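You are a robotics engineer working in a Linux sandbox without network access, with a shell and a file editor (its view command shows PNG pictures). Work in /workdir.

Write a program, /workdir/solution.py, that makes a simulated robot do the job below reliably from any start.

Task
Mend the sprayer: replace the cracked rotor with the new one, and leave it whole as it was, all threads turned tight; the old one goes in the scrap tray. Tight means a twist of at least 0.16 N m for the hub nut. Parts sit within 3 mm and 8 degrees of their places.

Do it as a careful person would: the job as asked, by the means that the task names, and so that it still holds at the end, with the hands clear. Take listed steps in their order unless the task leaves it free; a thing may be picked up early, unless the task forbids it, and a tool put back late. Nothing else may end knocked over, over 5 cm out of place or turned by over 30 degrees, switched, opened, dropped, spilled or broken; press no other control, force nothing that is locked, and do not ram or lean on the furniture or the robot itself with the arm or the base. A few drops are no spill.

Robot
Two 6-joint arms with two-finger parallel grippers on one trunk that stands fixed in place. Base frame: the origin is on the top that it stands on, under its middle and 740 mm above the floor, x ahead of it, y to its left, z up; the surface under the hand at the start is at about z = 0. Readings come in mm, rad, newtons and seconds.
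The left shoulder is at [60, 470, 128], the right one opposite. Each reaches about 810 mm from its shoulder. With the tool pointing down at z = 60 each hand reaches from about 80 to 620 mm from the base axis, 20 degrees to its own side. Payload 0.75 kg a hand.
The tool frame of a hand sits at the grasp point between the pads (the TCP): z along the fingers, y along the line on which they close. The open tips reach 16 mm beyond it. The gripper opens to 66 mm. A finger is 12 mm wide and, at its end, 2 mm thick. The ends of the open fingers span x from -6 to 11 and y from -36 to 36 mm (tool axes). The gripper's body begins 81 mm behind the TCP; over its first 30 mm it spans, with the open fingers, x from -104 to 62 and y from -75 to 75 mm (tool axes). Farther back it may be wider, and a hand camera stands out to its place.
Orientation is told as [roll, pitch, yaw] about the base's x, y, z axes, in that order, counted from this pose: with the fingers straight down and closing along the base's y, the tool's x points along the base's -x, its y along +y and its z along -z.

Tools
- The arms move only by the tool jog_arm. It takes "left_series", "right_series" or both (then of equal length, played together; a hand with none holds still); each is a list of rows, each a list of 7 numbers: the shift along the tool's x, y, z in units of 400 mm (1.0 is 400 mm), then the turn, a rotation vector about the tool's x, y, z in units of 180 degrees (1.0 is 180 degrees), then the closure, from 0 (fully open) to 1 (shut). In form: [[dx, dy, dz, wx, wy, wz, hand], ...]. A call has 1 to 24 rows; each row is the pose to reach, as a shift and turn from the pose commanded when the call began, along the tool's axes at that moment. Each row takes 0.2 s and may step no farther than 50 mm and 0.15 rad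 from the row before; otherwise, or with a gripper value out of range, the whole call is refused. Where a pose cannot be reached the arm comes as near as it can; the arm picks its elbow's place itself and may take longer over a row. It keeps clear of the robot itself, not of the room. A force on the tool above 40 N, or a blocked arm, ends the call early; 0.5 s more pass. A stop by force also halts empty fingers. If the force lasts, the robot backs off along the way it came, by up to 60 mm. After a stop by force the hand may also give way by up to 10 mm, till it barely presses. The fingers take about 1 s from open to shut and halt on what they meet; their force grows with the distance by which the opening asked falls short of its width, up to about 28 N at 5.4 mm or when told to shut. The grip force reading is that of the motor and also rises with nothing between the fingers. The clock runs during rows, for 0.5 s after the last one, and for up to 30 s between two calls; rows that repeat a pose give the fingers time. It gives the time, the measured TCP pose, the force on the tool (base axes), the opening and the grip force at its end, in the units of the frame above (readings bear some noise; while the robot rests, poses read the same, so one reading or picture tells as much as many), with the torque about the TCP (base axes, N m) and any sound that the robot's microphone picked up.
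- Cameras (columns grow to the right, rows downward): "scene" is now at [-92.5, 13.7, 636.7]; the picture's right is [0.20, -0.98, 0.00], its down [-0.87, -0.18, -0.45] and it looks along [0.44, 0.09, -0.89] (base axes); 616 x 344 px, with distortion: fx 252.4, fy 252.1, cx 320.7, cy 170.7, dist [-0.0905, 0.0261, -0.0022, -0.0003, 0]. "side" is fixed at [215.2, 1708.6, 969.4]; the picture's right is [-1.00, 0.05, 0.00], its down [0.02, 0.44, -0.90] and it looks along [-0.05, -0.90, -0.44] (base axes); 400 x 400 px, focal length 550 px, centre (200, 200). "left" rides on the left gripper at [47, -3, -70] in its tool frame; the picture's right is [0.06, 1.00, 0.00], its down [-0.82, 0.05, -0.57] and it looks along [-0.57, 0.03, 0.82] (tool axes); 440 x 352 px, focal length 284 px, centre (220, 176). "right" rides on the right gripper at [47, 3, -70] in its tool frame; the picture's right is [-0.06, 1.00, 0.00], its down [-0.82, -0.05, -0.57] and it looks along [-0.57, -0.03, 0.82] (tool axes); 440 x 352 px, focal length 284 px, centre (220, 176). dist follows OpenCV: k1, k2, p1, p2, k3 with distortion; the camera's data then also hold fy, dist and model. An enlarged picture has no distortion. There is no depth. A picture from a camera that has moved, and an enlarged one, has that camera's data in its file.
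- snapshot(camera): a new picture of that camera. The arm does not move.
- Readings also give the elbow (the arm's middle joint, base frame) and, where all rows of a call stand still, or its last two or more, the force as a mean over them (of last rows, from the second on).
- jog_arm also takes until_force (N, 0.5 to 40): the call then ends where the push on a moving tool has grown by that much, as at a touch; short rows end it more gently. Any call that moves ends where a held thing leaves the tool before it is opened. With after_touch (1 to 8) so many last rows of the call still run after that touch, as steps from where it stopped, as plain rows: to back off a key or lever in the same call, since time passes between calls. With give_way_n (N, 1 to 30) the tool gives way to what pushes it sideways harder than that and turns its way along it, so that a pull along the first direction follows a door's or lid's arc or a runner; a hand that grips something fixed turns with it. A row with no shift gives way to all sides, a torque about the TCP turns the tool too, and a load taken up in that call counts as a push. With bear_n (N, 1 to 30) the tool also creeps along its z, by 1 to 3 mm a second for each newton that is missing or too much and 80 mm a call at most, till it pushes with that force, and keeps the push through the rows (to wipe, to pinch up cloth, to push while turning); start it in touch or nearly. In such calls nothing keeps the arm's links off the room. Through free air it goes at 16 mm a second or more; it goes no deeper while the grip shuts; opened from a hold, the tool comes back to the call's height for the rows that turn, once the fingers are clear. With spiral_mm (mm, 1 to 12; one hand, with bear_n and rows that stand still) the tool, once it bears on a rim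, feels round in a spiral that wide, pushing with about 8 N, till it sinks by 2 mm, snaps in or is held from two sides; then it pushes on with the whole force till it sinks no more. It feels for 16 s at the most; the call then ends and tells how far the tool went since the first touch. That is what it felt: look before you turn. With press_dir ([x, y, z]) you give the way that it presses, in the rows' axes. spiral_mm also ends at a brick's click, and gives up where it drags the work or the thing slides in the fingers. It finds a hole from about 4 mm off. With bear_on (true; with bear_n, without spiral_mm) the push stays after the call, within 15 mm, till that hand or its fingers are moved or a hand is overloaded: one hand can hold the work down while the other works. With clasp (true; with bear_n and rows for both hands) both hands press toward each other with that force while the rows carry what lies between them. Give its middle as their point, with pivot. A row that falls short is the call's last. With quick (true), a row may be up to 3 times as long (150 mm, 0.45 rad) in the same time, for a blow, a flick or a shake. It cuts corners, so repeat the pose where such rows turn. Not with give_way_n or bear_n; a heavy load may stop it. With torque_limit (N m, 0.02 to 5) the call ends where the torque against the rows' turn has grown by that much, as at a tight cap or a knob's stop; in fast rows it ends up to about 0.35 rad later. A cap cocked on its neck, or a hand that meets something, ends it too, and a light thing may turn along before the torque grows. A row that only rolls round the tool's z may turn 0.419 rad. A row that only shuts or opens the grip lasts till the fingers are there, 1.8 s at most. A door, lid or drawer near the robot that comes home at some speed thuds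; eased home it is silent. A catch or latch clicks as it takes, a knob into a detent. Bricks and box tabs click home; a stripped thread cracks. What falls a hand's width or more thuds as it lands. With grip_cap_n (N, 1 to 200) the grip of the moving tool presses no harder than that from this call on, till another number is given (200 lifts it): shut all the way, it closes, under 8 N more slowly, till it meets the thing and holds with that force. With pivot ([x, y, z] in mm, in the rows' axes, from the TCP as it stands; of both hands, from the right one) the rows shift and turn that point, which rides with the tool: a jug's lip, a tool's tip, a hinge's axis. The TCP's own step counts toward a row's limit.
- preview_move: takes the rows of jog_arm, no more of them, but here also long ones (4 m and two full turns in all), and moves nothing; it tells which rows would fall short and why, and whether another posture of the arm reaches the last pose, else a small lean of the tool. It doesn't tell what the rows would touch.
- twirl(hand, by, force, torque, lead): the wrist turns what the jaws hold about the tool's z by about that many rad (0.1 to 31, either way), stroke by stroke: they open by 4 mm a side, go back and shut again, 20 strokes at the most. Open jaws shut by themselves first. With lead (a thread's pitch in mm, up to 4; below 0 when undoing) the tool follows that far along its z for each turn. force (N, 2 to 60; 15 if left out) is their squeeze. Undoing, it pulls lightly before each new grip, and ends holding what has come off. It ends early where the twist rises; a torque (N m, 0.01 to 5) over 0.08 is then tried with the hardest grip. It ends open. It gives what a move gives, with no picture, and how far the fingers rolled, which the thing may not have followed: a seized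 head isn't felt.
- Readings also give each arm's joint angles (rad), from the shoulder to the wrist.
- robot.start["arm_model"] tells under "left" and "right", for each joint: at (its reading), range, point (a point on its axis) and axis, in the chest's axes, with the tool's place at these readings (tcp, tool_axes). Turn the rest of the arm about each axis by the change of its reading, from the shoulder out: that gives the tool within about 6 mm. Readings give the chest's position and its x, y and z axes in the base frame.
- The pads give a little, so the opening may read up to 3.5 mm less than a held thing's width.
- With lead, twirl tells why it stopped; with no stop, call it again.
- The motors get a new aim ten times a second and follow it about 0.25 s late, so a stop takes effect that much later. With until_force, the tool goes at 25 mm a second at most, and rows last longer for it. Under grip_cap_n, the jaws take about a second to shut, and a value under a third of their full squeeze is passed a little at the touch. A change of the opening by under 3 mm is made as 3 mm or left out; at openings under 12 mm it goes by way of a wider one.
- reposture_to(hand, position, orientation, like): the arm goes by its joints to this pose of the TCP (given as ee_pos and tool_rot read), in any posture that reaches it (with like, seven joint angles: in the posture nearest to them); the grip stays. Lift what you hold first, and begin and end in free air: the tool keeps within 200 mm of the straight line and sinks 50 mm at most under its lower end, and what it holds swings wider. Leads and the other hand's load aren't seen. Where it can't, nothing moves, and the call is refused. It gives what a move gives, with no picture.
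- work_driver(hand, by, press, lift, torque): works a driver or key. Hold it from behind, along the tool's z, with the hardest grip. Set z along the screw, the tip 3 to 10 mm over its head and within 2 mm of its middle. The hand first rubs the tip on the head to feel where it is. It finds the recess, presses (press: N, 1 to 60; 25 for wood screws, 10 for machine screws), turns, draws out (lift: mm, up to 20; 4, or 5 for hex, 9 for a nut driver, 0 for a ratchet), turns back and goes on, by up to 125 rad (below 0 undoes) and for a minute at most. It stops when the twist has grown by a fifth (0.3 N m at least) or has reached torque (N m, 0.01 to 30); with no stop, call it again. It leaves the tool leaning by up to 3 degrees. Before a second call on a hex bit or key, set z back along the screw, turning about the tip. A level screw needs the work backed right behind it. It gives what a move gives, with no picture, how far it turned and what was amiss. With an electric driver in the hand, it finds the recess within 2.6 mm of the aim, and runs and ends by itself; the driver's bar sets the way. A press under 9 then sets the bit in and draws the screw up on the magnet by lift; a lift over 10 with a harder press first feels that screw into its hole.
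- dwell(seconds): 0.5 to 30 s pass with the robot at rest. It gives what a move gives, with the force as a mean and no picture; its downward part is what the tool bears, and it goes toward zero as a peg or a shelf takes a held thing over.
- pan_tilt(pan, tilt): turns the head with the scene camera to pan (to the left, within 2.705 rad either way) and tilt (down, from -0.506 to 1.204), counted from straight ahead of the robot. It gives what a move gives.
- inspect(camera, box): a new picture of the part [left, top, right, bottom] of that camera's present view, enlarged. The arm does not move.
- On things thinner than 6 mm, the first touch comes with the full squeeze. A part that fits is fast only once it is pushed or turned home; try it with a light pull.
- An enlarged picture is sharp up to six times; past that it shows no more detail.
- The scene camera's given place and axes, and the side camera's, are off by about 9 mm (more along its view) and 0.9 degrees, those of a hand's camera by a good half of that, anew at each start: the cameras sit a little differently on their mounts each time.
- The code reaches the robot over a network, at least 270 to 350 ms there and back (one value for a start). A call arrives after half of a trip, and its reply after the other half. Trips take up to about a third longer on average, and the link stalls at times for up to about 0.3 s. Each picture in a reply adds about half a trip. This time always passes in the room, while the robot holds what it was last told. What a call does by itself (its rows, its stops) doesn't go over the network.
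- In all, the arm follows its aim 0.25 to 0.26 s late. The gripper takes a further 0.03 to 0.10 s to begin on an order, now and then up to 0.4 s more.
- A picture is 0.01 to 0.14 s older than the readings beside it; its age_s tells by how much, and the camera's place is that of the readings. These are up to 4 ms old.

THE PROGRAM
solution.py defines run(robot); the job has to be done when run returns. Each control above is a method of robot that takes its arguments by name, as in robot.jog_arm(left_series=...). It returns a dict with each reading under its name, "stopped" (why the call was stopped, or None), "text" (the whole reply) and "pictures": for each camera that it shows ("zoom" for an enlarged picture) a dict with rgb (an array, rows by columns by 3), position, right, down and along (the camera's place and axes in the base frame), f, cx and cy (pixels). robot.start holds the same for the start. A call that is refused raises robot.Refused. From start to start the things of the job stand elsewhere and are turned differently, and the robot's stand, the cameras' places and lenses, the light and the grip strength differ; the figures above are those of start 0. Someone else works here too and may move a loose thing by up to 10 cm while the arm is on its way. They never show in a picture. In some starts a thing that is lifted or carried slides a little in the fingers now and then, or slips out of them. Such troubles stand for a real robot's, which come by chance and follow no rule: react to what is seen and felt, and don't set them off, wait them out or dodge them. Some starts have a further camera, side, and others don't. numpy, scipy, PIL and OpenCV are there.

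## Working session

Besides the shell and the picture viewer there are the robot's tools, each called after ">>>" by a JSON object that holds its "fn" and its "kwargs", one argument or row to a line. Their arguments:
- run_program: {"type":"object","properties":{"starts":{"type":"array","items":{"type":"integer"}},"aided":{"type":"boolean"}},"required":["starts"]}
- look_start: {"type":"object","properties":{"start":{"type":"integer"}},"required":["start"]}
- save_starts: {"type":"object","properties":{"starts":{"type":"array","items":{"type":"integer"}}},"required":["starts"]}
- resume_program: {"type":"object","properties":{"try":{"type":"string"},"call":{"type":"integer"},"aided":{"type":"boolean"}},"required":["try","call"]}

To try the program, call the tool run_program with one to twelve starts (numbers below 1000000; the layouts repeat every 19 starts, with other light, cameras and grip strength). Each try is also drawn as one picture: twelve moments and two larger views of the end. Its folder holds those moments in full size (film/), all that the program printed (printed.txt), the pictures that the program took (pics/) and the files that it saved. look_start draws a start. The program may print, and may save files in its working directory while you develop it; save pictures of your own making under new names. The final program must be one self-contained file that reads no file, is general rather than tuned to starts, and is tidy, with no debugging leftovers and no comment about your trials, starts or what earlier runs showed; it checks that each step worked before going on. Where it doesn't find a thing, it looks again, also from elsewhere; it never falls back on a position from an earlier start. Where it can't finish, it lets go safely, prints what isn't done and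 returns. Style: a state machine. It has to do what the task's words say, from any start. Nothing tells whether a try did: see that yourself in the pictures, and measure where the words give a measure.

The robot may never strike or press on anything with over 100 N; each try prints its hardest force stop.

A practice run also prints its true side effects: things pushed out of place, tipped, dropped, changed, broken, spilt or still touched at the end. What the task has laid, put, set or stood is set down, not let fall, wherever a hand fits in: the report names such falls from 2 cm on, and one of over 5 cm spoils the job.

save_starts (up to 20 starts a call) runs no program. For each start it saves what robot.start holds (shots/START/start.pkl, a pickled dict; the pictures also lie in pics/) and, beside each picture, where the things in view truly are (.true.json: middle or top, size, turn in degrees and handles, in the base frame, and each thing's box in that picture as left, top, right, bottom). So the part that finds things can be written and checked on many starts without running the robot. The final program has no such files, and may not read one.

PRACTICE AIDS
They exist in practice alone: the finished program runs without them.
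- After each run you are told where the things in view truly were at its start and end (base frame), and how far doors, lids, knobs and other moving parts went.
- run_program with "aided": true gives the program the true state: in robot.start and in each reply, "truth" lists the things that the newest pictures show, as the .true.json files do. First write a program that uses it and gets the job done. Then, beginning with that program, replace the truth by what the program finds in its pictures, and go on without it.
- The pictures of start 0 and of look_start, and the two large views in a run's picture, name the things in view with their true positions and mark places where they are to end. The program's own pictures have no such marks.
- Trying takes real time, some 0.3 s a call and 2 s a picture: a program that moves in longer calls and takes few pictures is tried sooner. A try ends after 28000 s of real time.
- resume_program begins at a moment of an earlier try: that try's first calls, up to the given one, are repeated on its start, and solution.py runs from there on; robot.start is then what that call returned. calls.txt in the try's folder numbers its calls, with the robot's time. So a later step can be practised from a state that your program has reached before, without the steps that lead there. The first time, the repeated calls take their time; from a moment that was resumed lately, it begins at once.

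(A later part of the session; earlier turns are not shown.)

```bash
cd /workdir && cat src/p2.py
```

```text
# ---------------------------------------------------------------- seeing

def camera_pose(picture):
    return Pose(picture['position'], frame(picture['right'], picture['down'], picture['along']))


class View:
    """A hand camera's picture, with the readings that go with it and the camera's pose in the work frame."""

    def __init__(self, picture, arm):
        self.rgb = picture['rgb']
        self.K = np.array([[picture['f'], 0, picture['cx'] - 0.5], [0, picture['f'], picture['cy'] - 0.5], [0, 0, 1]])
        self.reading, self.joints, self.opening = arm.reading, arm.joints, arm.opening
        self.mount = arm.reading.inv() @ camera_pose(picture)
        self.arm = arm
        self.camera = arm.camera_of(self)
        self.size = np.array(self.rgb.shape[1::-1])

    def project(self, points, camera=None):
        seen = (camera or self.camera).inv().apply(np.atleast_2d(points)) @ self.K.T
        return seen[:, :2] / np.maximum(seen[:, 2:], 1.0)

    def rays(self, pixels, camera=None):
        return np.c_[pixels, np.ones(len(pixels))] @ np.linalg.inv(self.K).T @ (camera or self.camera).R.T

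    def ground(self, pixels, z, camera=None):
        """Where these pixels meet the level plane at height z."""
        camera = camera or self.camera
        rays = self.rays(pixels, camera)
        return camera.p + rays * ((z - camera.p[2]) / np.minimum(rays[:, 2:], -1e-3))

    def plan(self, image, corner, cell, count, flags=cv2.INTER_LINEAR):
        """The image as seen from above, on a square of the level plane through corner."""
        plane = np.c_[(cell, 0, 0), (0, cell, 0), corner - self.camera.p]
        return cv2.warpPerspective(image.astype(np.float32), self.K @ self.camera.R.T @ plane, (count, count),
                                   flags=flags | cv2.WARP_INVERSE_MAP)

    def sample(self, mask, pixels):
        """The mask at these pixels, false outside the picture."""
        spot = np.round(np.clip(pixels, -1, self.size)).astype(int)
        return np.pad(mask, (0, 1))[spot[:, 1], spot[:, 0]]

    def clear(self, covers=()):
        """The pixels that are hidden neither by a finger nor by one of these (part, pose) pairs."""
        hidden = np.zeros(self.rgb.shape[:2], np.uint8)
        for part, pose in covers:
            hidden[silhouette(self, part, pose)] = 1
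        edges = finger_edges(self.opening + (0.0 if self.opening > 65 else 0.8), 60)
        for finger in (edges[:3], edges[3:]):
            corners = self.project([point for edge in finger for point in edge[:2]], self.arm.mount_of(self))
            cv2.fillConvexPoly(hidden, cv2.convexHull(np.round(corners).astype(np.int32)), 1)
        reach = int(round(self.K[0, 0] / 70))
        return cv2.dilate(hidden, np.ones((2 * reach + 1,) * 2, np.uint8)) == 0

    def chroma(self):
        """Red over green, blue over green and brightness."""
        smooth = cv2.GaussianBlur(self.rgb.astype(np.float32), (0, 0), 0.9) + 6
        return smooth[..., 0] / smooth[..., 1], smooth[..., 2] / smooth[..., 1], smooth.mean(2)

    def mask(self, colour):
        red, blue, light = self.chroma()
        red, blue, light = (value / scale for value, scale in zip((red, blue, light), self.arm.balance))
        neutral = (red > np.where(light > 1.1, 0.95, 0.9)) & (red < 1.3) & (blue > 0.72) & (blue < 1.15)
        mask = {'table': (red < np.where(light > 1.1, 0.95, 0.89)) & (blue > 0.7) & (blue < 1.07) & (light > 0.22),
                'blue': (blue > 1.07) & (red < 0.98) & (light > 0.07),
                'red': red > 1.75,
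                'yellow': (blue < 0.7) & (red > 0.98) & (red < 1.4) & (light > 0.25),
                'warm': (blue < 0.74) & (red > 1.0) & (red < 1.75),
                'white': neutral & (light > 0.6),
                'dark': (neutral & (light < 0.85)) | ((light < 0.3) & (red > 0.8) & (red < 1.4))}[colour]
        size = 5 if colour in ('dark', 'white') else 2 if colour == 'red' else 3
        mask = cv2.morphologyEx(mask.astype(np.uint8), cv2.MORPH_OPEN, np.ones((size, size), np.uint8))
        return cv2.morphologyEx(mask, cv2.MORPH_CLOSE, np.ones((7, 7) if colour == 'blue' else (1, 1), np.uint8)) > 0


def colour_balance(views):
    """This camera's colour cast and brightness, taken from the table top."""
    samples = []
    for view in views:
        red, blue, light = view.chroma()
        table = (red < 0.92) & (blue > 0.7) & (blue < 1.1) & (light > 40) & view.clear()
        samples.append(np.c_[red[table], blue[table], light[table]])
    samples = np.vstack(samples)
    if len(samples) < 5000:
        raise Trouble('the table top is not in view')
    return np.median(samples, axis=0) / (0.76, 0.9, 1.0)


def edge_normal(view, edge, mount):
    """The ends of a finger edge in the picture and the normal that points away from the finger."""
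    first, last = view.project(edge[:2], mount)
    along = (last - first) / np.linalg.norm(last - first)
    return first, last, -edge[2] * np.array([along[1], -along[0]])


def find_fingers(views):
    """Pixels on each edge of the open fingers, which stay dark while the background changes."""
    view = views[0]
    grey = np.mean([np.log(each.rgb.mean(2) + 25) for each in views], axis=0)
    grey = cv2.GaussianBlur(grey, (0, 0), 0.7)
    edges, shares = finger_edges(view.opening), np.linspace(0.15, 0.85, 12)[:, None]

    def rise(pixels, normal, reach):
        inner, outer = (map_coordinates(grey, np.moveaxis((pixels + k * normal)[..., ::-1], -1, 0),
                                        order=1, mode='nearest') for k in (-reach, reach))
        return outer - inner

    shifts = np.array(list(itertools.product(np.arange(-11, 11.1, 0.8), np.arange(-8, 8.1, 0.8), range(-15, 16))))
    score = np.zeros(len(shifts))
    for edge in edges:
        normal = edge_normal(view, edge, view.mount)[2]
        points = edge[0] + shares[::2] * (edge[1] - edge[0]) - shifts[:, None]
        pixels = view.project(points.reshape(-1, 3), view.mount)
        score += np.minimum(rise(pixels, normal, 2.5), 0.6).reshape(len(shifts), -1).sum(1)
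    mount, offsets, found = view.mount.shifted(shifts[score.argmax()]), np.arange(-4, 4.01, 0.1), []
    for edge in edges:
        first, last, normal = edge_normal(view, edge, mount)
        pixels = (first + shares * (last - first))[:, None] + offsets[:, None] * normal
        steps = rise(pixels, normal, 0.7)
        found.append((edge, pixels[np.arange(len(pixels)), steps.argmax(1)][steps.max(1) > 0.08]))
    return found


def dots_in_ring(ring):
    return 6 * ring + (ring >= 12)


def find_dots(view, centre):
    """The pixels of small dark dots on the plane of the filter disc."""
    scale, half = 3.0, 115
    corner, count = centre - (half, half, 0), int(2 * half * scale)
    grey = np.log(np.maximum(view.plan(view.rgb.mean(2), corner, 1 / scale, count, cv2.INTER_CUBIC), 0) + 8)
    inside = view.plan(np.ones(view.rgb.shape[:2]), corner, 1 / scale, count) > 0.99
    inside = cv2.erode(inside.astype(np.uint8), np.ones((17, 17), np.uint8), borderValue=0) > 0
    fine = cv2.GaussianBlur(grey, (0, 0), 0.7 * scale)
    pit = cv2.GaussianBlur(grey, (0, 0), 1.6 * scale) - fine
    y, x = np.nonzero((pit == cv2.dilate(pit, np.ones((7, 7), np.uint8))) & (pit > 0.04) & inside)
    circle = np.round(2.3 * scale * np.exp(1j * np.arange(12) * TURN / 12))
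    around = fine[y[:, None] + circle.imag.astype(int), x[:, None] + circle.real.astype(int)] - fine[y, x][:, None]
    keep = (around.min(1) > 0.07) & (around.min(1) > 0.4 * around.max(1))
    x, y = x[keep], y[keep]
    if len(x) < 8:
        return np.zeros((0, 2))
    dx = 0.5 * (pit[y, x - 1] - pit[y, x + 1]) / (pit[y, x - 1] - 2 * pit[y, x] + pit[y, x + 1] - 1e-9)
    dy = 0.5 * (pit[y - 1, x] - pit[y + 1, x]) / (pit[y - 1, x] - 2 * pit[y, x] + pit[y + 1, x] - 1e-9)
    dots = corner + np.c_[x + dx, y + dy, np.zeros(len(x))] / scale
    return view.project(dots[cKDTree(dots).query(dots, k=3)[0][:, 2] < 7.5])


def fit_disc(view, disc, doubt):
    """The camera pose that puts the dots on the disc.

    Doubt is how far off the view's camera may be, in steps of two degrees; from three on, the disc may have any turn.
    """
    pixels = find_dots(view, disc.p)
    if len(pixels) < 50:
        return None

    def flat(camera):
        return disc.inv().apply(view.ground(pixels, disc.p[2], camera))[:, :2]

    def moved(camera, change):
        return camera.turned(change[:3] / 75, disc.p).shifted(change[3:])

    def refine(camera, misfit, **options):
        change = least_squares(lambda c: np.r_[misfit(flat(moved(camera, c))), 0.03 * c], np.zeros(6),
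                               max_nfev=12, **options).x
        return moved(camera, change)

    grid = np.fft.fftfreq(256, 1 / 256)
    radius = np.hypot(grid[:, None], grid)
    dotted = (radius > DOT_PITCH * (DOT_RINGS[0] - 0.5)) & (radius < DOT_PITCH * (DOT_RINGS[-1] + 0.5))
    rings = np.fft.rfft2(np.where(dotted, np.cos(TURN * radius / DOT_PITCH), -0.5))
    tilts, reach, guesses = np.radians(2.0) * np.arange(-doubt, doubt + 1), 12 + 8 * doubt, []
    for tilt in itertools.product(tilts, tilts, [0]):
        camera = view.camera.turned(tilt, disc.p)
        for scale in 1 + 0.025 * np.arange(-doubt - 1, doubt + 2):
            cells = np.clip(np.round(flat(camera) * scale + 128), 0, 255).astype(int)
            image = np.zeros((256, 256))
            image[cells[:, 0], cells[:, 1]] = 1
            score = np.fft.irfft2(np.fft.rfft2(image) * rings)[128 - reach:129 + reach, 128 - reach:129 + reach]
            shift = np.array([*np.unravel_index(score.argmax(), score.shape), reach]) - reach
            guesses.append((score.max(), Pose(disc.p + scale * (camera.p - disc.p) - disc.R @ shift, camera.R)))
    model = np.concatenate([DOT_PITCH * k * np.exp(1j * np.arange(dots_in_ring(k)) * TURN / dots_in_ring(k))
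                            for k in DOT_RINGS])
    model = cKDTree(np.c_[model.real, model.imag])
    turns = np.radians(np.arange(-180, 180, 0.25) if doubt > 2 else np.arange(-20, 20, 0.25))
    for _, camera in sorted(guesses, key=lambda guess: -guess[0])[:6]:
        for slack in (0.6, 0.4, 0.25):
            ring = np.clip(np.round(np.linalg.norm(flat(camera), axis=1) / DOT_PITCH), DOT_RINGS[0], DOT_RINGS[-1])
            camera = refine(camera, lambda dots: np.linalg.norm(dots, axis=1) - ring * DOT_PITCH,
                            loss='cauchy', f_scale=slack)
        angles = np.arctan2(*flat(camera).T[::-1])
        turn = turns[np.cos(dots_in_ring(ring) * (angles + turns[:, None])).sum(1).argmax()]
        camera = camera.turned(UP * turn, disc.p)
        for slack in (1.5, 0.8, 0.5):
            gap, match = model.query(flat(camera))
            camera = refine(camera, lambda dots: (dots - model.data[match])[gap < slack].ravel())
        if (model.query(flat(camera))[0] < 0.5).sum() > 0.9 * len(pixels):
            return camera
    return None


def border(view, mask, clear):
    """The pixels on the edge of a mask, away from what is hidden, and the normals that point out of it."""
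    contours = cv2.findContours(mask.astype(np.uint8), cv2.RETR_LIST, cv2.CHAIN_APPROX_NONE)[0]
    points = np.vstack([np.zeros((0, 2), int)] + [contour[:, 0] for contour in contours if len(contour) > 20])
    points = points[(points > 4).all(1) & (points < view.size - 5).all(1) & view.sample(clear, points)]
    slope = np.gradient(cv2.GaussianBlur(mask.astype(np.float32), (0, 0), 1.8))
    normals = -np.stack(slope[::-1], axis=-1)[points[:, 1], points[:, 0]]
    normals /= np.linalg.norm(normals, axis=1, keepdims=True) + 1e-9
    return points + 0.5 * normals, normals


def steepest(view, points, normals, reach):
    """The strongest change of colour along each normal, where there is one."""
    offsets = np.arange(-reach - 0.75, reach + 0.76, 0.25)
    across = (points[:, None] + offsets[:, None] * normals[:, None])[..., ::-1].transpose(2, 0, 1)
    smooth = np.sqrt(cv2.GaussianBlur(view.rgb.astype(np.float32), (0, 0), 0.7) + 20)
    colours = np.stack([map_coordinates(smooth[..., k], across, order=1, mode='nearest') for k in range(3)], axis=-1)
    steps = np.linalg.norm(colours[:, 6:] - colours[:, :-6], axis=2)
    return (points + offsets[steps.argmax(1) + 3, None] * normals)[steps.max(1) > 0.5]


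def outside(view, pixels, part, pose):
    """How far these pixels lie outside the part's silhouette, in pixels."""
    camera = pose.inv() @ view.camera
    rays = view.rays(pixels, camera)
    depth = (np.array(part.levels) - camera.p[2]) / np.where(abs(rays[:, 2:]) < 1e-3, 1e-3, rays[:, 2:])
    distance = part.sections(camera.p[0] + depth * rays[:, :1], camera.p[1] + depth * rays[:, 1:2])
    return np.where(depth > 1, distance * view.K[0, 0] / np.maximum(depth, 1), 1e3).min(1)


def silhouette(view, part, pose):
    """The mask of the part at this pose."""
    corners = pose.apply(list(itertools.product(*[(-h, h) for h in part.half], (0, part.levels[-1]))))
    in_front = view.camera.inv().apply(corners)[:, 2].min() > 5
    box = view.project(corners) if in_front else np.array([(0, 0), view.size])
    low, high = (np.clip(corner, 0, view.size).astype(int) for corner in (box.min(0) - 6, box.max(0) + 6))
    mask = np.zeros(view.size[::-1], bool)
    if (high - low > 6).all():
        count = (high - low) // 3
        centres = [first + (np.arange(n) + 0.5) * (last - first) / n - 0.5 for first, last, n in zip(low, high, count)]
        gaps = outside(view, np.stack(np.meshgrid(*centres), axis=-1).reshape(-1, 2), part, pose)
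        mask[low[1]:high[1], low[0]:high[0]] = cv2.resize(np.clip(gaps, -6, 6).reshape(count[::-1]), tuple(high - low)) < 0
    return mask


# The shares of the outline that lies on an edge, of the silhouette that has the part's colour and of the same
# just outside it; play is how far the part could shift without leaving those edges.
Sighting = namedtuple('Sighting', 'pose edged fill spill play')


def fit_part(view, part, guess, doubt, covers=()):
    """Fit the part's silhouette to the picture; doubt holds the guess's errors along and about the part's axes."""
    mask, clear = view.mask(part.colour), view.clear(covers)
    middle, doubt = Pose(UP * part.levels[-1] / 2), np.array(doubt, float)
    per_mm = view.K[0, 0] / np.linalg.norm(guess.p - view.camera.p)

    def placed(change):
        return guess @ middle @ Pose(change[:3] * doubt[:3], rotation(change[3:] * doubt[3:])) @ middle.inv()

    def refine(change, pixels, slack):
        def misfit(trial):
            gaps = outside(view, pixels, part, placed(trial)) / slack
            return np.r_[gaps / np.sqrt(1 + gaps ** 2) * max(0.7, slack / 3), trial]

        pixels = pixels[abs(outside(view, pixels, part, placed(change))) < 2.5 * slack][::2]
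        return least_squares(misfit, change, max_nfev=12, ftol=1e-4).x if len(pixels) > 10 else change

    def polish(change):
        for reach, slack in ((4, 2.0), (2.5, 1.0), (2, 0.8)):
            change = refine(change, steepest(view, *border(view, silhouette(view, part, placed(change)), clear), reach), slack)
        pose = placed(change)
        shape = silhouette(view, part, pose)
        points, normals = border(view, shape, clear)
        edges = steepest(view, points, normals, 3.5)
        edges = edges[abs(outside(view, edges, part, pose)) < 1.2]
        pulls = np.array([np.clip(outside(view, edges, part, pose.shifted(step))
                                  - outside(view, edges, part, pose.shifted(-step)), -20, 20) for step in np.eye(3)[:2]])
        play = 10 / np.sqrt(np.linalg.eigvalsh(pulls @ pulls.T)[0] + 0.01)
        around = distance_transform_edt(~shape)
        body, rim = shape & clear, (around > 2) & (around < 7) & clear
        return Sighting(pose, len(edges) / max(len(points), 40), mask[body].sum() / max(body.sum(), 1),
                        mask[rim].sum() / max(rim.sum(), 1), play)

    edge, change = border(view, mask, clear)[0], np.zeros(6)
    for slack in sorted({max(6.0, doubt[0] * per_mm), max(6.0, 4 * per_mm), max(3.0, 1.5 * per_mm)}, reverse=True):
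        change = refine(change, edge, slack)
    sighting = polish(change)
    return sighting if sighting.edged > 0.85 else max(sighting, polish(np.zeros(6)), key=lambda each: each.edged)


def footprints(view, part, around, reach, covers, count=3):
    """The most likely level poses of the part within reach of a point, by its colour and footprint."""
    cell, margin = (2.0 if part.half[0] < 50 else 4.0), part.half[0] + 12
    size = 2 * int((reach + margin) / cell) + 1
    corner = around + (-(size // 2) * cell, -(size // 2) * cell, 0.6 * part.levels[-1])
    evidence = view.plan((2.0 * view.mask(part.colour) - 1) * view.clear(covers), corner, cell, size)
    axis = np.arange(-int(margin / cell), int(margin / cell) + 1) * cell
    spots = axis + 1j * axis[:, None]
    headings = np.radians(np.arange(0, 180, 3)) if is_long(part) else np.zeros(1)
    scores = []
    for heading in headings:
        local = (spots * np.exp(-1j * heading))[..., None]
        gap = part.sections(local.real, local.imag).min(-1)
        inner, rim = gap < 0, (gap > 3) & (gap < 12)
        scores.append(cv2.filter2D(evidence, -1, (inner / inner.sum() - 0.5 * rim / rim.sum()).astype(np.float32),
                                   borderType=cv2.BORDER_CONSTANT))
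    best, which, poses = np.max(scores, axis=0), np.argmax(scores, axis=0), []
    rows, columns = np.indices(best.shape)
    best[np.hypot(rows - size // 2, columns - size // 2) * cell > reach] = -1
    while len(poses) < count and best.max() > 0.2:
        row, column = np.unravel_index(best.argmax(), best.shape)
        poses.append(upright((corner[0] + column * cell, corner[1] + row * cell, around[2]),
                             headings[which[row, column]]))
        best[np.hypot(rows - row, columns - column) * cell < part.half[1] + 10] = -1
    return poses


def slid_poses(view, part, pose, tool, covers, count=4):
    """The poses to which a held part has most likely slid, by its colour in the picture."""
    pixels = np.moveaxis(np.indices(view.size // 8), 0, -1).reshape(-1, 2) * 8 + 4
    evidence = view.sample(view.clear(covers), pixels) * (2 * view.sample(view.mask(part.colour), pixels) - 1)
    turns, grip = (0, -0.15, 0.15, -0.3, 0.3), tool.apply((0, 0, PAD_Z))
    poses = [pose.turned(pose.R[:, 2] * spin).shifted(tool.R[:, 0] * ahead - UP * down).turned(tool.R[:, 1] * tilt, grip)
             for ahead, down, tilt, spin in itertools.product((0, -6, 6, -12, 12), (0, 4, 8, 12, 16), turns,
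                                                              turns if is_long(part) else [0])]
    return sorted(poses, key=lambda each: -evidence[outside(view, pixels, part, each) < 0].sum())[:count]


def ring_spots(view):
    """Where the red ring may be, the spots with most wood and yellow around them first."""
    _, _, stats, centres = cv2.connectedComponentsWithStats((view.mask('red') & view.clear()).astype(np.uint8))
    spots = view.ground(centres[1:][stats[1:, cv2.CC_STAT_AREA] >= 8], RING.seat + 5)
    spots[:, 2] = DISC_Z
    warmth = np.array([view.plan(view.mask('warm'), spot - (130, 130, 0), 4.0, 65).mean() for spot in spots])
    return [spots[i] for i in np.argsort(-warmth)[:3] if warmth[i] > 0.05]
```

```bash
cd /workdir && cat src/p3.py
```

```text
# ---------------------------------------------------------------- moving

STILL = ((0, 0, 0), (0, 0, 0))


class Chain:
    """The kinematics of one arm."""

    def __init__(self, start, side):
        model = start['arm_model'][side]
        chest = Pose(start['chest position'], frame(*start['chest axes']))
        self.used = [i for i, (low, high) in enumerate(model['range']) if high > low]
        self.at = np.array(model['at'])[self.used]
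        self.low, self.high = np.array(model['range'])[self.used].T
        self.points = chest.apply(np.array(model['point'])[self.used])
        self.axes = np.array(model['axis'])[self.used] @ chest.R.T
        self.axes /= np.linalg.norm(self.axes, axis=1, keepdims=True)
        self.tool = chest @ Pose(model['tcp'], frame(*model['tool_axes']))

    def forward(self, joints, with_jacobian=False):
        link, axes, points = Pose(), [], []
        for axis, point, turn in zip(self.axes, self.points, rotation(self.axes * (joints - self.at)[:, None])):
            axes.append(link.R @ axis)
            points.append(link.apply(point))
            link = link @ Pose(point - turn @ point, turn)
        tool = link @ self.tool
        if with_jacobian:
            return tool, np.hstack([np.cross(axes, tool.p - np.array(points)) / 200, axes]).T
        return tool

    def inverse(self, goal, joints):
        for _ in range(30):
            tool, jacobian = self.forward(joints, True)
            error = np.r_[(goal.p - tool.p) / 200, rotvec(goal.R @ tool.R.T)]
            if abs(error).max() < 1e-4:
                return joints
            step = np.linalg.solve(jacobian.T @ jacobian + 1e-5 * np.eye(6), jacobian.T @ error)
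            joints = joints + step * min(1, 0.4 / abs(step).max())
        return None


class Arm:
    """One arm with its camera. It learns the errors of its joint readings and of its camera's mount."""

    # Joint offsets, shift and turn of the camera on its mount, shift and turn of the disc from where it first seemed.
    ERRORS = np.r_[[0.03] * 6, 3.0, 3.0, 4.5, [0.006] * 3, 30.0, 30.0, 4.0, 0.1]

    def __init__(self, robot, side):
        self.robot, self.side = robot, side
        self.chain = Chain(robot.start, side)
        self.shoulder = self.chain.points[1]
        self.outward, self.sense = np.sign(self.shoulder[1]), np.sign(self.chain.axes[0, 2])
        self.inward = -self.outward * np.pi / 2
        self.errors, self.nudge, self.balance = np.zeros(len(self.ERRORS)), Pose(), np.array([1.0, 1.0, 120.0])
        self.open_view, self.fingers, self.first_disc, self.disc_fits = None, [], Pose(), []
        self.closure, self.part, self.hold = 0.0, None, None
        self.note(robot.start)
        self.mount = self.reading.inv() @ camera_pose(robot.start['pictures'][side])

    def note(self, reply):
        side = self.side
        self.reading = Pose(reply[side + '_ee_pos'], Rotation.from_euler('xyz', reply[side + '_tool_rot']).as_matrix() @ FLIP)
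        self.joints = np.array(reply[side + '_joint angles'])[self.chain.used]
        self.opening = reply[side + '_opening']
        self.force, self.moment = np.array(reply[side + '_ft_force']), np.array(reply[side + '_moment'])
        self.stopped = reply.get('stopped')
        self.refresh()

    def refresh(self):
        self.pose = self.nudge @ self.corrected(self, self.errors)

    def corrected(self, state, errors):
        bend = self.chain.forward(state.joints + errors[:6]) @ self.chain.forward(state.joints).inv()
        return bend @ state.reading

    def mount_of(self, view, errors=None):
        errors = self.errors if errors is None else errors
        return view.mount.turned(errors[9:12], CAMERA).shifted(errors[6:9])

    def camera_of(self, view):
        return self.nudge @ self.corrected(view, self.errors) @ self.mount_of(view)

    def look(self):
        """A new picture, taken once the arm is at rest; with a nearly straight elbow it sways for a while."""
        at_rest = self.joints[2] > 0.55
        for _ in range(4):
            if not at_rest:
                self.note(self.robot.dwell(seconds=1.5))
            picture = self.robot.snapshot(camera=self.side)['pictures'][self.side]
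            before, self.reading = self.reading, camera_pose(picture) @ self.mount.inv()
            at_rest = np.linalg.norm(self.reading.p - before.p) < 2.8
            if at_rest:
                break
        self.refresh()
        return View(picture, self)

    def zoom(self, view, point, radius):
        """A new picture of the part of the present view that shows a sphere around a point."""
        share = radius * view.K[0, 0] / np.linalg.norm(point - view.camera.p) / (view.size[1] / 2)
        half = view.size / 2 * min(share, 1)
        middle = np.clip(view.project(point)[0], half, view.size - half)
        box = [int(value) for value in (*(middle - half), *(middle + half))]
        return View(self.robot.inspect(camera=self.side, box=box)['pictures']['zoom'], self)

    def disc(self, errors=None):
        """Where the disc lies for this arm."""
        errors = self.errors if errors is None else errors
        return self.first_disc.shifted(errors[12:15]).turned(UP * errors[15])

    def calibrate(self):
        """Find the errors that best explain the finger edges and all sights of the disc."""
        def misfit(scaled):
            errors, gaps = scaled * self.ERRORS, [scaled]
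            mount = self.mount_of(self.open_view, errors)
            for edge, pixels in self.fingers:
                first, _, normal = edge_normal(self.open_view, edge, mount)
                gaps.append(np.arcsinh((pixels - first) @ normal) / 1.2)
            for view, seen in self.disc_fits:
                error = self.disc(errors).inv() @ self.corrected(view, errors) @ self.mount_of(view, errors) @ seen
                gaps += [error.p / 0.7, rotvec(error.R) / 0.005]
            return np.concatenate(gaps)

        self.errors = least_squares(misfit, self.errors / self.ERRORS, max_nfev=20).x * self.ERRORS
        self.refresh()

    def anchor(self, nudge):
        """Set the step from this arm's own frame to the work frame."""
        self.nudge = Pose(nudge.p, frame(*nudge.R.T))
        self.refresh()

    def solve(self, goal, joints=None):
        """The joint readings for a pose in the work frame, near the given ones; None if out of reach."""
        joints = self.joints if joints is None else joints
        rest = self.reading.inv() @ self.chain.forward(self.joints)
        found = self.chain.inverse(self.nudge.inv() @ goal @ rest, joints + self.errors[:6])
        if found is None:
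            return None
        found = found - self.errors[:6]
        low, high = self.chain.low + (0.04, 0.04, 0.16, 0.04, 0.04, 0.04), self.chain.high - 0.04
        within = (found > np.minimum(low, self.joints - 0.02)) & (found < np.maximum(high, self.joints + 0.02))
        return found if within.all() else None

    def posture(self, goal):
        """The joint readings for a pose anywhere, with the elbow up; None if out of reach."""
        bearing = np.arctan2(*(goal.p - self.shoulder)[1::-1])
        return self.solve(goal, np.array([self.sense * bearing, 0.3, 1.5, 0, 1.3, self.sense * wrap(bearing - goal.heading)]))

    def at_ease(self, goal):
        """Whether the arm reaches this pose with some bend left in the elbow and some roll in the wrist."""
        joints = self.posture(goal)
        return joints is not None and joints[2] > 0.38 and abs(joints[-1]) < 2.85

    def trace(self, legs):
        """The joint readings along legs of (start, goal, turn); None if some pose is out of reach."""
        joints, traced = self.joints, []
        for leg in legs:
            traced.append([])
            for p, R in zip(*line(*leg)):
                before, joints = joints, self.solve(Pose(p, R), joints)
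                if joints is None:
                    return None
                traced[-1] += list(np.linspace(before, joints, int(abs(joints - before)[2] / 0.14) + 2)[1:])
        return traced

    def send(self, steps, **options):
        """Run rows of (shift, turn) in the tool's axes."""
        rows = [[float(value) for value in (*np.divide(shift, 400), *np.divide(turn, np.pi), self.closure)]
                for shift, turn in steps]
        self.note(self.robot.jog_arm(**{self.side + '_series': rows}, **options))

    def follow(self, traced):
        origin = self.chain.forward(self.joints)
        for leg in traced:
            for first in range(0, len(leg), 22):
                poses = [self.chain.forward(joints) for joints in leg[first:first + 22]]
                steps = [origin.inv() @ pose for pose in poses]
                self.send([(step.p, rotvec(step.R)) for step in steps])
                origin = poses[-1]
                self.check_hold()
                if self.stopped:
                    raise Trouble('the %s arm was stopped: %s' % (self.side, self.stopped))

    def shift(self, shift, turn=(0, 0, 0), step=10.0, **options):
        """A short straight move, given in the work frame's axes."""
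        shift, turn = np.array(shift, float) @ self.pose.R, np.array(turn, float) @ self.pose.R
        count = int(min(np.ceil(max(np.linalg.norm(shift) / step, np.linalg.norm(turn) / 0.1, 1)), 24))
        self.send([(shift * i / count, turn * i / count) for i in range(1, count + 1)], **options)

    def toward(self, goal, gain=1.0, **options):
        self.shift(gain * (goal.p - self.pose.p), gain * rotvec(goal.R @ self.pose.R.T), **options)

    def settle(self, goal, across, along):
        """Work off what sag and friction leave between the tool and the goal, unless it rests on something."""
        for _ in range(6):
            gap, turn = goal.p - self.pose.p, np.linalg.norm(rotvec(goal.R @ self.pose.R.T))
            if span(gap) < across and abs(gap[2]) < along and turn < 0.025 or self.force[2] > 8:
                return
            guard = {'until_force': 18} if np.linalg.norm(gap) > 8 else {}
            self.toward(goal.at_height(self.pose.p[2]) if abs(gap[2]) < along else goal, 0.75, **guard)
            self.check_hold()

    def roll(self, angle, step=0.4, rest=0, **options):
        count = int(np.ceil(abs(angle) / step))
        self.send([((0, 0, 0), (0, 0, angle * min(i + 1, count) / count)) for i in range(count + rest)], **options)

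    def press(self, force, rows, **options):
        """Creep along a force, given in the work frame's axes, till the tool bears it."""
        size = float(np.linalg.norm(force))
        self.send([STILL] * rows, bear_n=size, press_dir=(force @ self.pose.R / size).tolist(), **options)

    def grip(self, closure):
        self.closure = closure
        self.send([STILL] * 2)

    def release(self, closure=0.0):
        self.part = self.hold = None
        self.grip(closure)

    @property
    def load(self):
        """The pose of the held part."""
        return self.pose @ self.hold

    @property
    def lost_hold(self):
        return self.part is not None and self.opening < self.part.width - 14

    def check_hold(self):
        if self.lost_hold:
            raise Trouble('the %s slipped out of the %s hand' % (self.part.name, self.side))

    def points(self):
        """Points on the hand and, with room for a slide, under what it holds, in the tool frame."""
        if not self.part:
            return HAND_POINTS
        length, width = self.part.half
        corners = [(x, y, -8) for x in np.linspace(-length, length, 2 + length // 12) for y in (-width, width)]
        return np.vstack([HAND_POINTS, self.hold.apply(corners)])


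def moves(leg):
    start, goal, _ = leg
    return np.linalg.norm(goal.p - start.p) > 0.5 or start.R is not goal.R


class Room:
    """How high things may stand on each spot of the table: lines of sight to the table top carve the space."""

    CELL, CORNER, SHAPE, TALL, LOW = 10.0, np.array([-300.0, -700.0]), (120, 140), 280.0, 35.0

    def __init__(self):
        self.spots = self.CORNER + np.moveaxis(np.indices(self.SHAPE), 0, -1) * self.CELL
        self.carved = np.full(self.SHAPE, self.TALL)
        self.mast = np.where(self.distance((0, 0)) < 40, 700.0, 0.0)
        self.views, self.sprayer, self.sprayer_top = [], None, NUT.seat + NUT.levels[-1]
        self.update()

    def distance(self, point):
        return np.linalg.norm(self.spots - point[:2], axis=-1)

    def rebuild(self):
        self.carved[:] = self.TALL
        for view in self.views:
            if view.arm.disc_fits:
                view.camera = view.arm.camera_of(view)
                self.carve(view)
        self.update()

    def learn(self, view):
        self.carve(view)
        self.update()

    def carve(self, view):
        free = ((view.mask('table') | view.mask('blue')) & view.clear()).astype(np.uint8)
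        free = cv2.erode(free, np.ones((5, 5), np.uint8)) > 0
        flat = self.spots.reshape(-1, 2)
        for z in np.arange(0, min(self.TALL, view.camera.p[2] - 60), 10.0):
            seen = view.sample(free, view.project(np.c_[flat, np.full(len(flat), z)])).reshape(self.SHAPE)
            self.carved[seen] = np.minimum(self.carved[seen], z)

    def update(self):
        heights = self.carved.copy()
        if self.sprayer:
            local = abs((self.spots - self.sprayer.p[:2]) @ self.sprayer.R[:2, :2])
            radius = self.distance(self.sprayer.p)
            heights[radius < 135] = np.minimum(heights[radius < 135], DISC_Z + 5)
            heights[(local[..., 0] < 135) & (local[..., 1] < 22)] = RING.seat
            heights[radius < 22] = self.sprayer_top
        self.tops = np.maximum(heights, self.mast)
        self.heights = maximum_filter(self.tops, size=5)

    def set_sprayer_top(self, height):
        self.sprayer_top = height
        self.update()

    def occupy(self, point, radius):
        spots = self.distance(point) < radius
        self.carved[spots] = np.maximum(self.carved[spots], self.LOW)
        self.update()

    def cells(self, points):
        cells = np.clip(np.round((points[..., :2] - self.CORNER) / self.CELL), 0, np.array(self.SHAPE) - 1).astype(int)
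        return cells[..., 0], cells[..., 1]

    def intrusion(self, points, floor=LOW, margin=16):
        """How deep these points reach into what may stand there; the last axis but one is a body."""
        return np.clip((np.maximum(self.heights[self.cells(points)], floor) + margin - points[..., 2]).max(-1), 0, 100)

    def route(self, arm, goal):
        """Joint readings along the lowest short way to the goal that keeps hand and load clear."""
        start, body, ways = arm.pose, arm.points(), []
        shortest = wrap(goal.heading - start.heading)
        end = arm.posture(goal)
        if end is None:
            raise Trouble('the %s arm cannot reach that far' % arm.side)
        swing, *_, roll = end - arm.joints
        turn = shortest + TURN * np.round((arm.sense * (swing - roll) - shortest) / TURN)
        around = (start.p + goal.p) / 2 + [(x, y, 0) for x, y in itertools.product(range(-180, 181, 45), repeat=2)]
        for height, stop in itertools.product((0, 90, 125, 160, 195, 250, 325), [None, start.p, goal.p, *around]):
            if 0 < height <= min(start.p[2], goal.p[2]):
                continue
            first, last = (pose.at_height(max(pose.p[2], height)) for pose in (start, goal))
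            stops = [] if stop is None else [Pose((*stop[:2], pose.p[2]), pose.R) for pose in (first, last)]
            poses = [start, first, *stops, last, goal]
            legs = [(a, b, turn if i == len(poses) // 2 - 1 else 0.0) for i, (a, b) in enumerate(zip(poses, poses[1:]))]
            ways.append((sum(np.linalg.norm(leg[1].p - leg[0].p) + 30 for leg in filter(moves, legs)), legs))
        best, least = None, np.inf
        for length, legs in sorted(ways, key=lambda way: way[0]):
            if length >= least:
                break
            # The first and the last leg are vertical, and so meet nothing.
            cost = length + 20 * sum(self.intrusion(p[:, None] + body @ R.transpose(0, 2, 1)).sum()
                                     for p, R in (line(*leg) for leg in filter(moves, legs[1:-1])))
            traced = arm.trace(filter(moves, legs)) if cost < least else None
            if traced is not None:
                best, least = traced, cost
        if best is None:
            raise Trouble('the %s arm finds no way there' % arm.side)
        return best

    def travel(self, arm, goal):
        arm.follow(self.route(arm, goal))

    def open_space(self):
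        """The distance of each spot from the nearest one that is not bare table."""
        return distance_transform_edt(self.carved == 0) * self.CELL
```

```bash
cd /workdir && sed -n 1,340p src/p4.py
```

```text
# ---------------------------------------------------------------- the job

# How far a guess may be off, along and about the part's axes.
ON_TABLE = (12, 12, 4, 0.01, 0.01, 0.4)
ON_SPINDLE = (2, 2, 4, 0.01, 0.01, 0.4)
IN_HAND = (3, 1.5, 4, 0.025, 0.06, 0.3)

# Wrist strokes on the nut, and the twist readings (N m) that count as tight, friction included, and that end the turning.
STROKE, ROLL_END = 5.2, 2.6
TIGHT, AT_STOP = 0.27, 0.42

# High stands for a hand: x, distance to its own side and tilt.
HIGH = 325.0
REST_STAND = (220, 340, 0.3)
TABLE_STANDS = [(260, 230, 0.25), (120, 270, 0.3), REST_STAND, (350, 360, 0.3)]
SPRAYER_STANDS = [(260, 130, -0.1), (360, 180, -0.15), (170, 170, -0.1)]

GOALS = {OLD: 'put the cracked rotor in the tray', NEW: 'fit the new rotor', RING: 'refit the thrust ring',
         NUT: 'refit and tighten the hub nut'}
RETRIES, MOST_STATES = 5, 80


def convincing(sighting):
    return sighting.edged > 0.55 and sighting.fill > 0.6 and sighting.spill < 0.5


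class Job:
    """The state machine: each state does one step, checks it and returns the next state."""

    def __init__(self, robot):
        self.left, self.right = Arm(robot, 'left'), Arm(robot, 'right')
        self.mishaps = (Trouble, robot.Refused, ValueError, np.linalg.LinAlgError)
        self.room, self.disc, self.rotor_heading = Room(), None, None
        self.places, self.unseen, self.done = {}, set(), set()
        self.failed_grips, self.nut_started = [], False

    def run(self):
        state, troubles = self.survey, Counter()
        for _ in range(MOST_STATES):
            try:
                state = state()
            except self.mishaps as trouble:
                print('%s: %s' % (state.__name__, trouble))
                troubles[state] += 1
                if troubles[state] > RETRIES:
                    break
                state = self.recover
            if state is None:
                print('The sprayer is mended.')
                return
        self.give_up()

    # ---- states

    def survey(self):
        for arm in (self.right, self.left):
            self.learn_camera(arm)
        self.learn_arm(self.right)
        self.withdraw(self.right)
        self.learn_arm(self.left)
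        for view in self.room.views:
            part = NEW if view.arm is self.left else TRAY
            if part not in self.places:
                self.spot(view, part, view.ground([view.size / 2], 0)[0], 400)
        for part in (OLD, RING, NUT):
            self.places[part] = self.disc.at_height(part.seat)
        if not any(self.spot(view, OLD, self.places[OLD].p, 6) for view in self.room.views[:-4:-1]):
            raise Trouble('the cracked rotor is not seen on the sprayer')
        self.rotor_heading = self.places[OLD].heading
        self.room.sprayer = upright(self.disc.p, self.rotor_heading)
        self.room.update()
        return self.unscrew_nut

    def unscrew_nut(self):
        arm = self.left
        for _ in range(14):
            height = self.grip_nut(arm, -ROLL_END)
            low = arm.pose.p[2]
            arm.roll(-STROKE, rest=4, bear_n=3, press_dir=[0, 0, -1])
            if height > THREAD_START - 3 and arm.pose.p[2] < low + 10:
                self.pull(arm)
            if arm.pose.p[2] > low + 5:
                self.lift(arm)
                return self.park_nut
            self.leave_nut(arm)
        raise Trouble('the nut does not come off')

    def park_nut(self):
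        self.room.set_sprayer_top(STUD_TOP)
        self.park(self.left, NUT)
        return self.decide

    def park_ring(self):
        self.park(self.left, RING)
        return self.scrap_old_rotor

    def scrap_old_rotor(self):
        arm = self.right
        self.withdraw(self.left)
        self.find(arm, TRAY)
        self.take(arm, OLD)
        for _ in range(4):
            tray = self.places[TRAY]
            self.room.travel(arm, self.best_goal(arm, self.tray_floor(), 70).shifted(UP * 70))
            if not self.spot(self.look_at_load(arm), TRAY, tray.p, 130):
                self.find(arm, TRAY)
            if span(self.places[TRAY].p - tray.p) < 12 and self.turn_between(TRAY, tray) < 0.06:
                break
        else:
            raise Trouble('the tray is not seen twice in the same place')
        arm.toward(self.best_goal(arm, self.tray_floor(), 0, arm.pose.heading).shifted(UP * 70))
        self.set_down(arm, self.tray_floor())
        self.find(arm, TRAY)
        ends = (self.places[TRAY].inv() @ self.places[OLD]).apply(spine(OLD))
        if (abs(ends) > (150, 52, 18)).any():
            raise Trouble('the cracked rotor does not lie in the tray')
        self.done.add(OLD)
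        return self.fit_new_rotor

    def fit_new_rotor(self):
        self.withdraw(self.right)
        if not self.left.part:
            self.find(self.left, NEW)
        self.fit_on_spindle(self.left, NEW)
        return self.decide

    def straighten_rotor(self):
        arm = self.left
        self.grasp(arm, NEW)
        arm.shift((0, 0, 0), UP * wrap(self.rotor_heading - arm.load.heading, np.pi))
        self.leave_on_spindle(arm)
        return self.decide

    def fit_ring(self):
        self.fit_on_spindle(self.left, RING)
        return self.start_nut

    def start_nut(self):
        arm = self.left
        self.nut_started = False
        self.take(arm, NUT)
        if self.held_in_line(arm):
            self.insert(arm, self.disc.at_height(THREAD_START), STUD_TOP, self.heading_for_roll(arm, ROLL_END))
        if not self.held_in_line(arm):
            return self.park_nut
        arm.roll(STROKE, step=0.25, rest=2, bear_n=4)
        low = arm.pose.p[2]
        self.pull(arm)
        if arm.pose.p[2] > low + 5:
            raise Trouble('the thread did not catch')
        self.leave_nut(arm)
        self.nut_started = True
        return self.tighten_nut

    def tighten_nut(self):
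        arm = self.left
        for _ in range(12):
            near_seat = self.grip_nut(arm, ROLL_END) < NUT.seat + 2.5
            arm.roll(STROKE, step=0.22 if near_seat else 0.4, bear_n=2, torque_limit=0.15)
            twist = self.snug(arm) if arm.stopped else 0.0
            self.leave_nut(arm)
            if twist > TIGHT:
                self.confirm(arm, NUT, 6)
                if not self.seated(NUT):
                    break
                print('The hub nut is on its seat, tightened to a reading of %.2f N m.' % twist)
                self.done.add(NUT)
                return self.check
        self.nut_started = False
        raise Trouble('the nut does not get tight on its seat')

    def check(self):
        arm = self.left
        arm.grip(0.0)
        self.room.travel(arm, self.lookout_over(arm, self.disc.at_height(180), self.rotor_heading))
        self.confirm(arm, NEW, 6)
        if self.rotor_askew():
            return self.straighten_rotor
        self.withdraw(arm)
        return None

    def recover(self):
        """Free the hands, and find what has slipped out or was not seen in its place."""
        for arm in (self.left, self.right):
            if arm.lost_hold:
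                self.places[arm.part] = upright(arm.load.at_height(0).p, arm.load.heading)
                self.unseen.add(arm.part)
                arm.release()
            elif arm.part and self.on_spindle(arm.load.p) and arm.load.p[2] < STUD_TOP:
                self.touch_down(arm, arm.pose.shifted(UP * (arm.part.seat - arm.load.p[2])))
                self.places[arm.part] = upright(arm.load.p, arm.load.heading)
                arm.release()
            if arm.pose.p[2] < 165:
                arm.shift(UP * (170 - arm.pose.p[2]), until_force=25)
        for part in list(self.unseen):
            arm, other = (self.right, self.left) if part is OLD else (self.left, self.right)
            self.withdraw(other)
            self.find(arm, part)
        return self.decide

    def decide(self):
        """Go to the first step that is still open."""
        if self.rotor_heading is None:
            return self.survey
        if self.mounted(NUT) and not self.nut_started:
            return self.unscrew_nut
        if OLD not in self.done:
            if not self.parked(NUT):
                return self.park_nut
            return self.scrap_old_rotor if self.parked(RING) else self.park_ring
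        if NEW not in self.done:
            return self.fit_new_rotor
        if RING not in self.done:
            return self.straighten_rotor if self.rotor_askew() and not self.left.part else self.fit_ring
        if not self.mounted(NUT):
            return self.start_nut
        return self.check if NUT in self.done else self.tighten_nut

    def give_up(self):
        """Set down what the hands hold, move them clear and say what is left."""
        for arm in (self.left, self.right):
            for step in (self.put_away, self.put_down_here, self.withdraw):
                try:
                    step(arm)
                except self.mishaps as trouble:
                    print('%s: %s' % (step.__name__, trouble))
        left = [goal for part, goal in GOALS.items() if part not in self.done]
        print('Not done: %s.' % ', '.join(left or ['the final check']))

    def put_away(self, arm):
        if arm.part and not arm.lost_hold:
            self.park(arm, arm.part)

    def put_down_here(self, arm):
        if arm.part and not arm.lost_hold:
            self.touch_down(arm, arm.pose.shifted(-UP * arm.load.p[2]))
        arm.release()

    # ---- where things stand

    def on_spindle(self, point):
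        return span(point - self.disc.p) < 8 and point[2] > DISC_Z

    def mounted(self, part):
        return part in self.places and self.on_spindle(self.places[part].p)

    def parked(self, part):
        return part in self.places and self.places[part].p[2] < 10

    def seated(self, part):
        pose = self.places[part]
        return span(pose.p - self.disc.p) < 2.5 and abs(pose.p[2] - part.seat) < 2.5

    def turn_between(self, part, pose):
        """How far a long part is turned from a pose."""
        return abs(wrap(self.places[part].heading - pose.heading, np.pi)) if is_long(part) else 0.0

    def rotor_askew(self):
        return self.turn_between(NEW, self.room.sprayer) > 0.06

    def tray_floor(self):
        return self.places[TRAY].shifted(UP * TRAY_FLOOR)

    # ---- getting to know the cameras, the arms and the room

    def lookouts(self, arm, stands):
        """High poses from which a hand sees its side of the table."""
        choices = [[downward((x, arm.outward * y, HIGH), arm.inward, tilt - less) for less in (0, 0.1, 0.2, 0.3)]
                   for x, y, tilt in stands]
        return [next(filter(arm.at_ease, poses), poses[-1]) for poses in choices]

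    def withdraw(self, arm):
        rest, = self.lookouts(arm, [REST_STAND])
        if np.linalg.norm(rest.p - arm.pose.p) > 30:
            self.room.travel(arm, rest)

    def learn_camera(self, arm):
        """Colour balance and mount of a hand camera, from pictures of the table."""
        views = []
        arm.grip(0.0)
        for pose in self.lookouts(arm, TABLE_STANDS):
            self.room.travel(arm, pose)
            views.append(arm.look())
        arm.balance, arm.fingers, arm.open_view = colour_balance(views), find_fingers(views), views[0]
        arm.calibrate()
        self.room.views += views

    def learn_arm(self, arm):
        """Find the sprayer and calibrate the arm on its disc from several sides."""
        for pose in self.lookouts(arm, SPRAYER_STANDS + TABLE_STANDS):
            self.room.travel(arm, pose)
            view = arm.look()
            self.room.views.append(view)
            if any(self.meet_disc(arm, arm.zoom(view, spot, 100), Pose(spot), 3) for spot in ring_spots(view)):
                break
        else:
            raise Trouble('the sprayer is not found')
        stands = [(arm.outward * 90, 215, 0), (0, 180, arm.outward), (0, 180, 0)]
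        for aside, z, turn in stands[::1 if arm is self.left else 2]:
            place = self.disc.shifted((0, aside, z - DISC_Z))
            self.room.travel(arm, self.lookout_over(arm, place, arm.inward + turn))
            view = arm.look()
            self.room.views.append(view)
            self.meet_disc(arm, view, self.disc, 1)
        if len(arm.disc_fits) < 2:
            raise Trouble('the filter disc is not seen well enough')

    def meet_disc(self, arm, view, guess, doubt):
        """Fit the disc in this picture, calibrate the arm anew and lay the work frame by it."""
        camera = fit_disc(view, guess, doubt)
        if camera is None:
            return False
        if not arm.disc_fits:
            seen = view.camera @ camera.inv() @ guess
            arm.first_disc = upright(seen.at_height(DISC_Z).p, seen.heading)
        arm.disc_fits.append((view, camera.inv() @ guess))
        arm.calibrate()
        self.disc = self.room.sprayer = arm.disc().at_height(DISC_Z)
        for each in (self.left, self.right):
            if each.disc_fits:
                each.anchor(self.disc @ each.disc().inv())
        self.room.rebuild()
        return True

    # ---- looking

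    def look(self, arm):
        """A new picture; near the sprayer its disc corrects the hand's pose."""
        view = arm.look()
        if span(arm.pose.p - self.disc.p) < 100 and arm.pose.p[2] < 230:
            camera = fit_disc(view, self.disc, 0) or fit_disc(view, self.disc, 1)
            if camera and np.linalg.norm(camera.p - view.camera.p) < 25:
                arm.anchor(camera @ view.camera.inv() @ arm.nudge)
                view.camera = camera
        return view

    def lookout_over(self, arm, place, heading):
        """The most upright reachable tool pose at a place, with this heading or the opposite one."""
        for tilt, turn in itertools.product(np.arange(0, -0.7, -0.1), (0, np.pi)):
            pose = downward(place.p, heading + turn, tilt)
```

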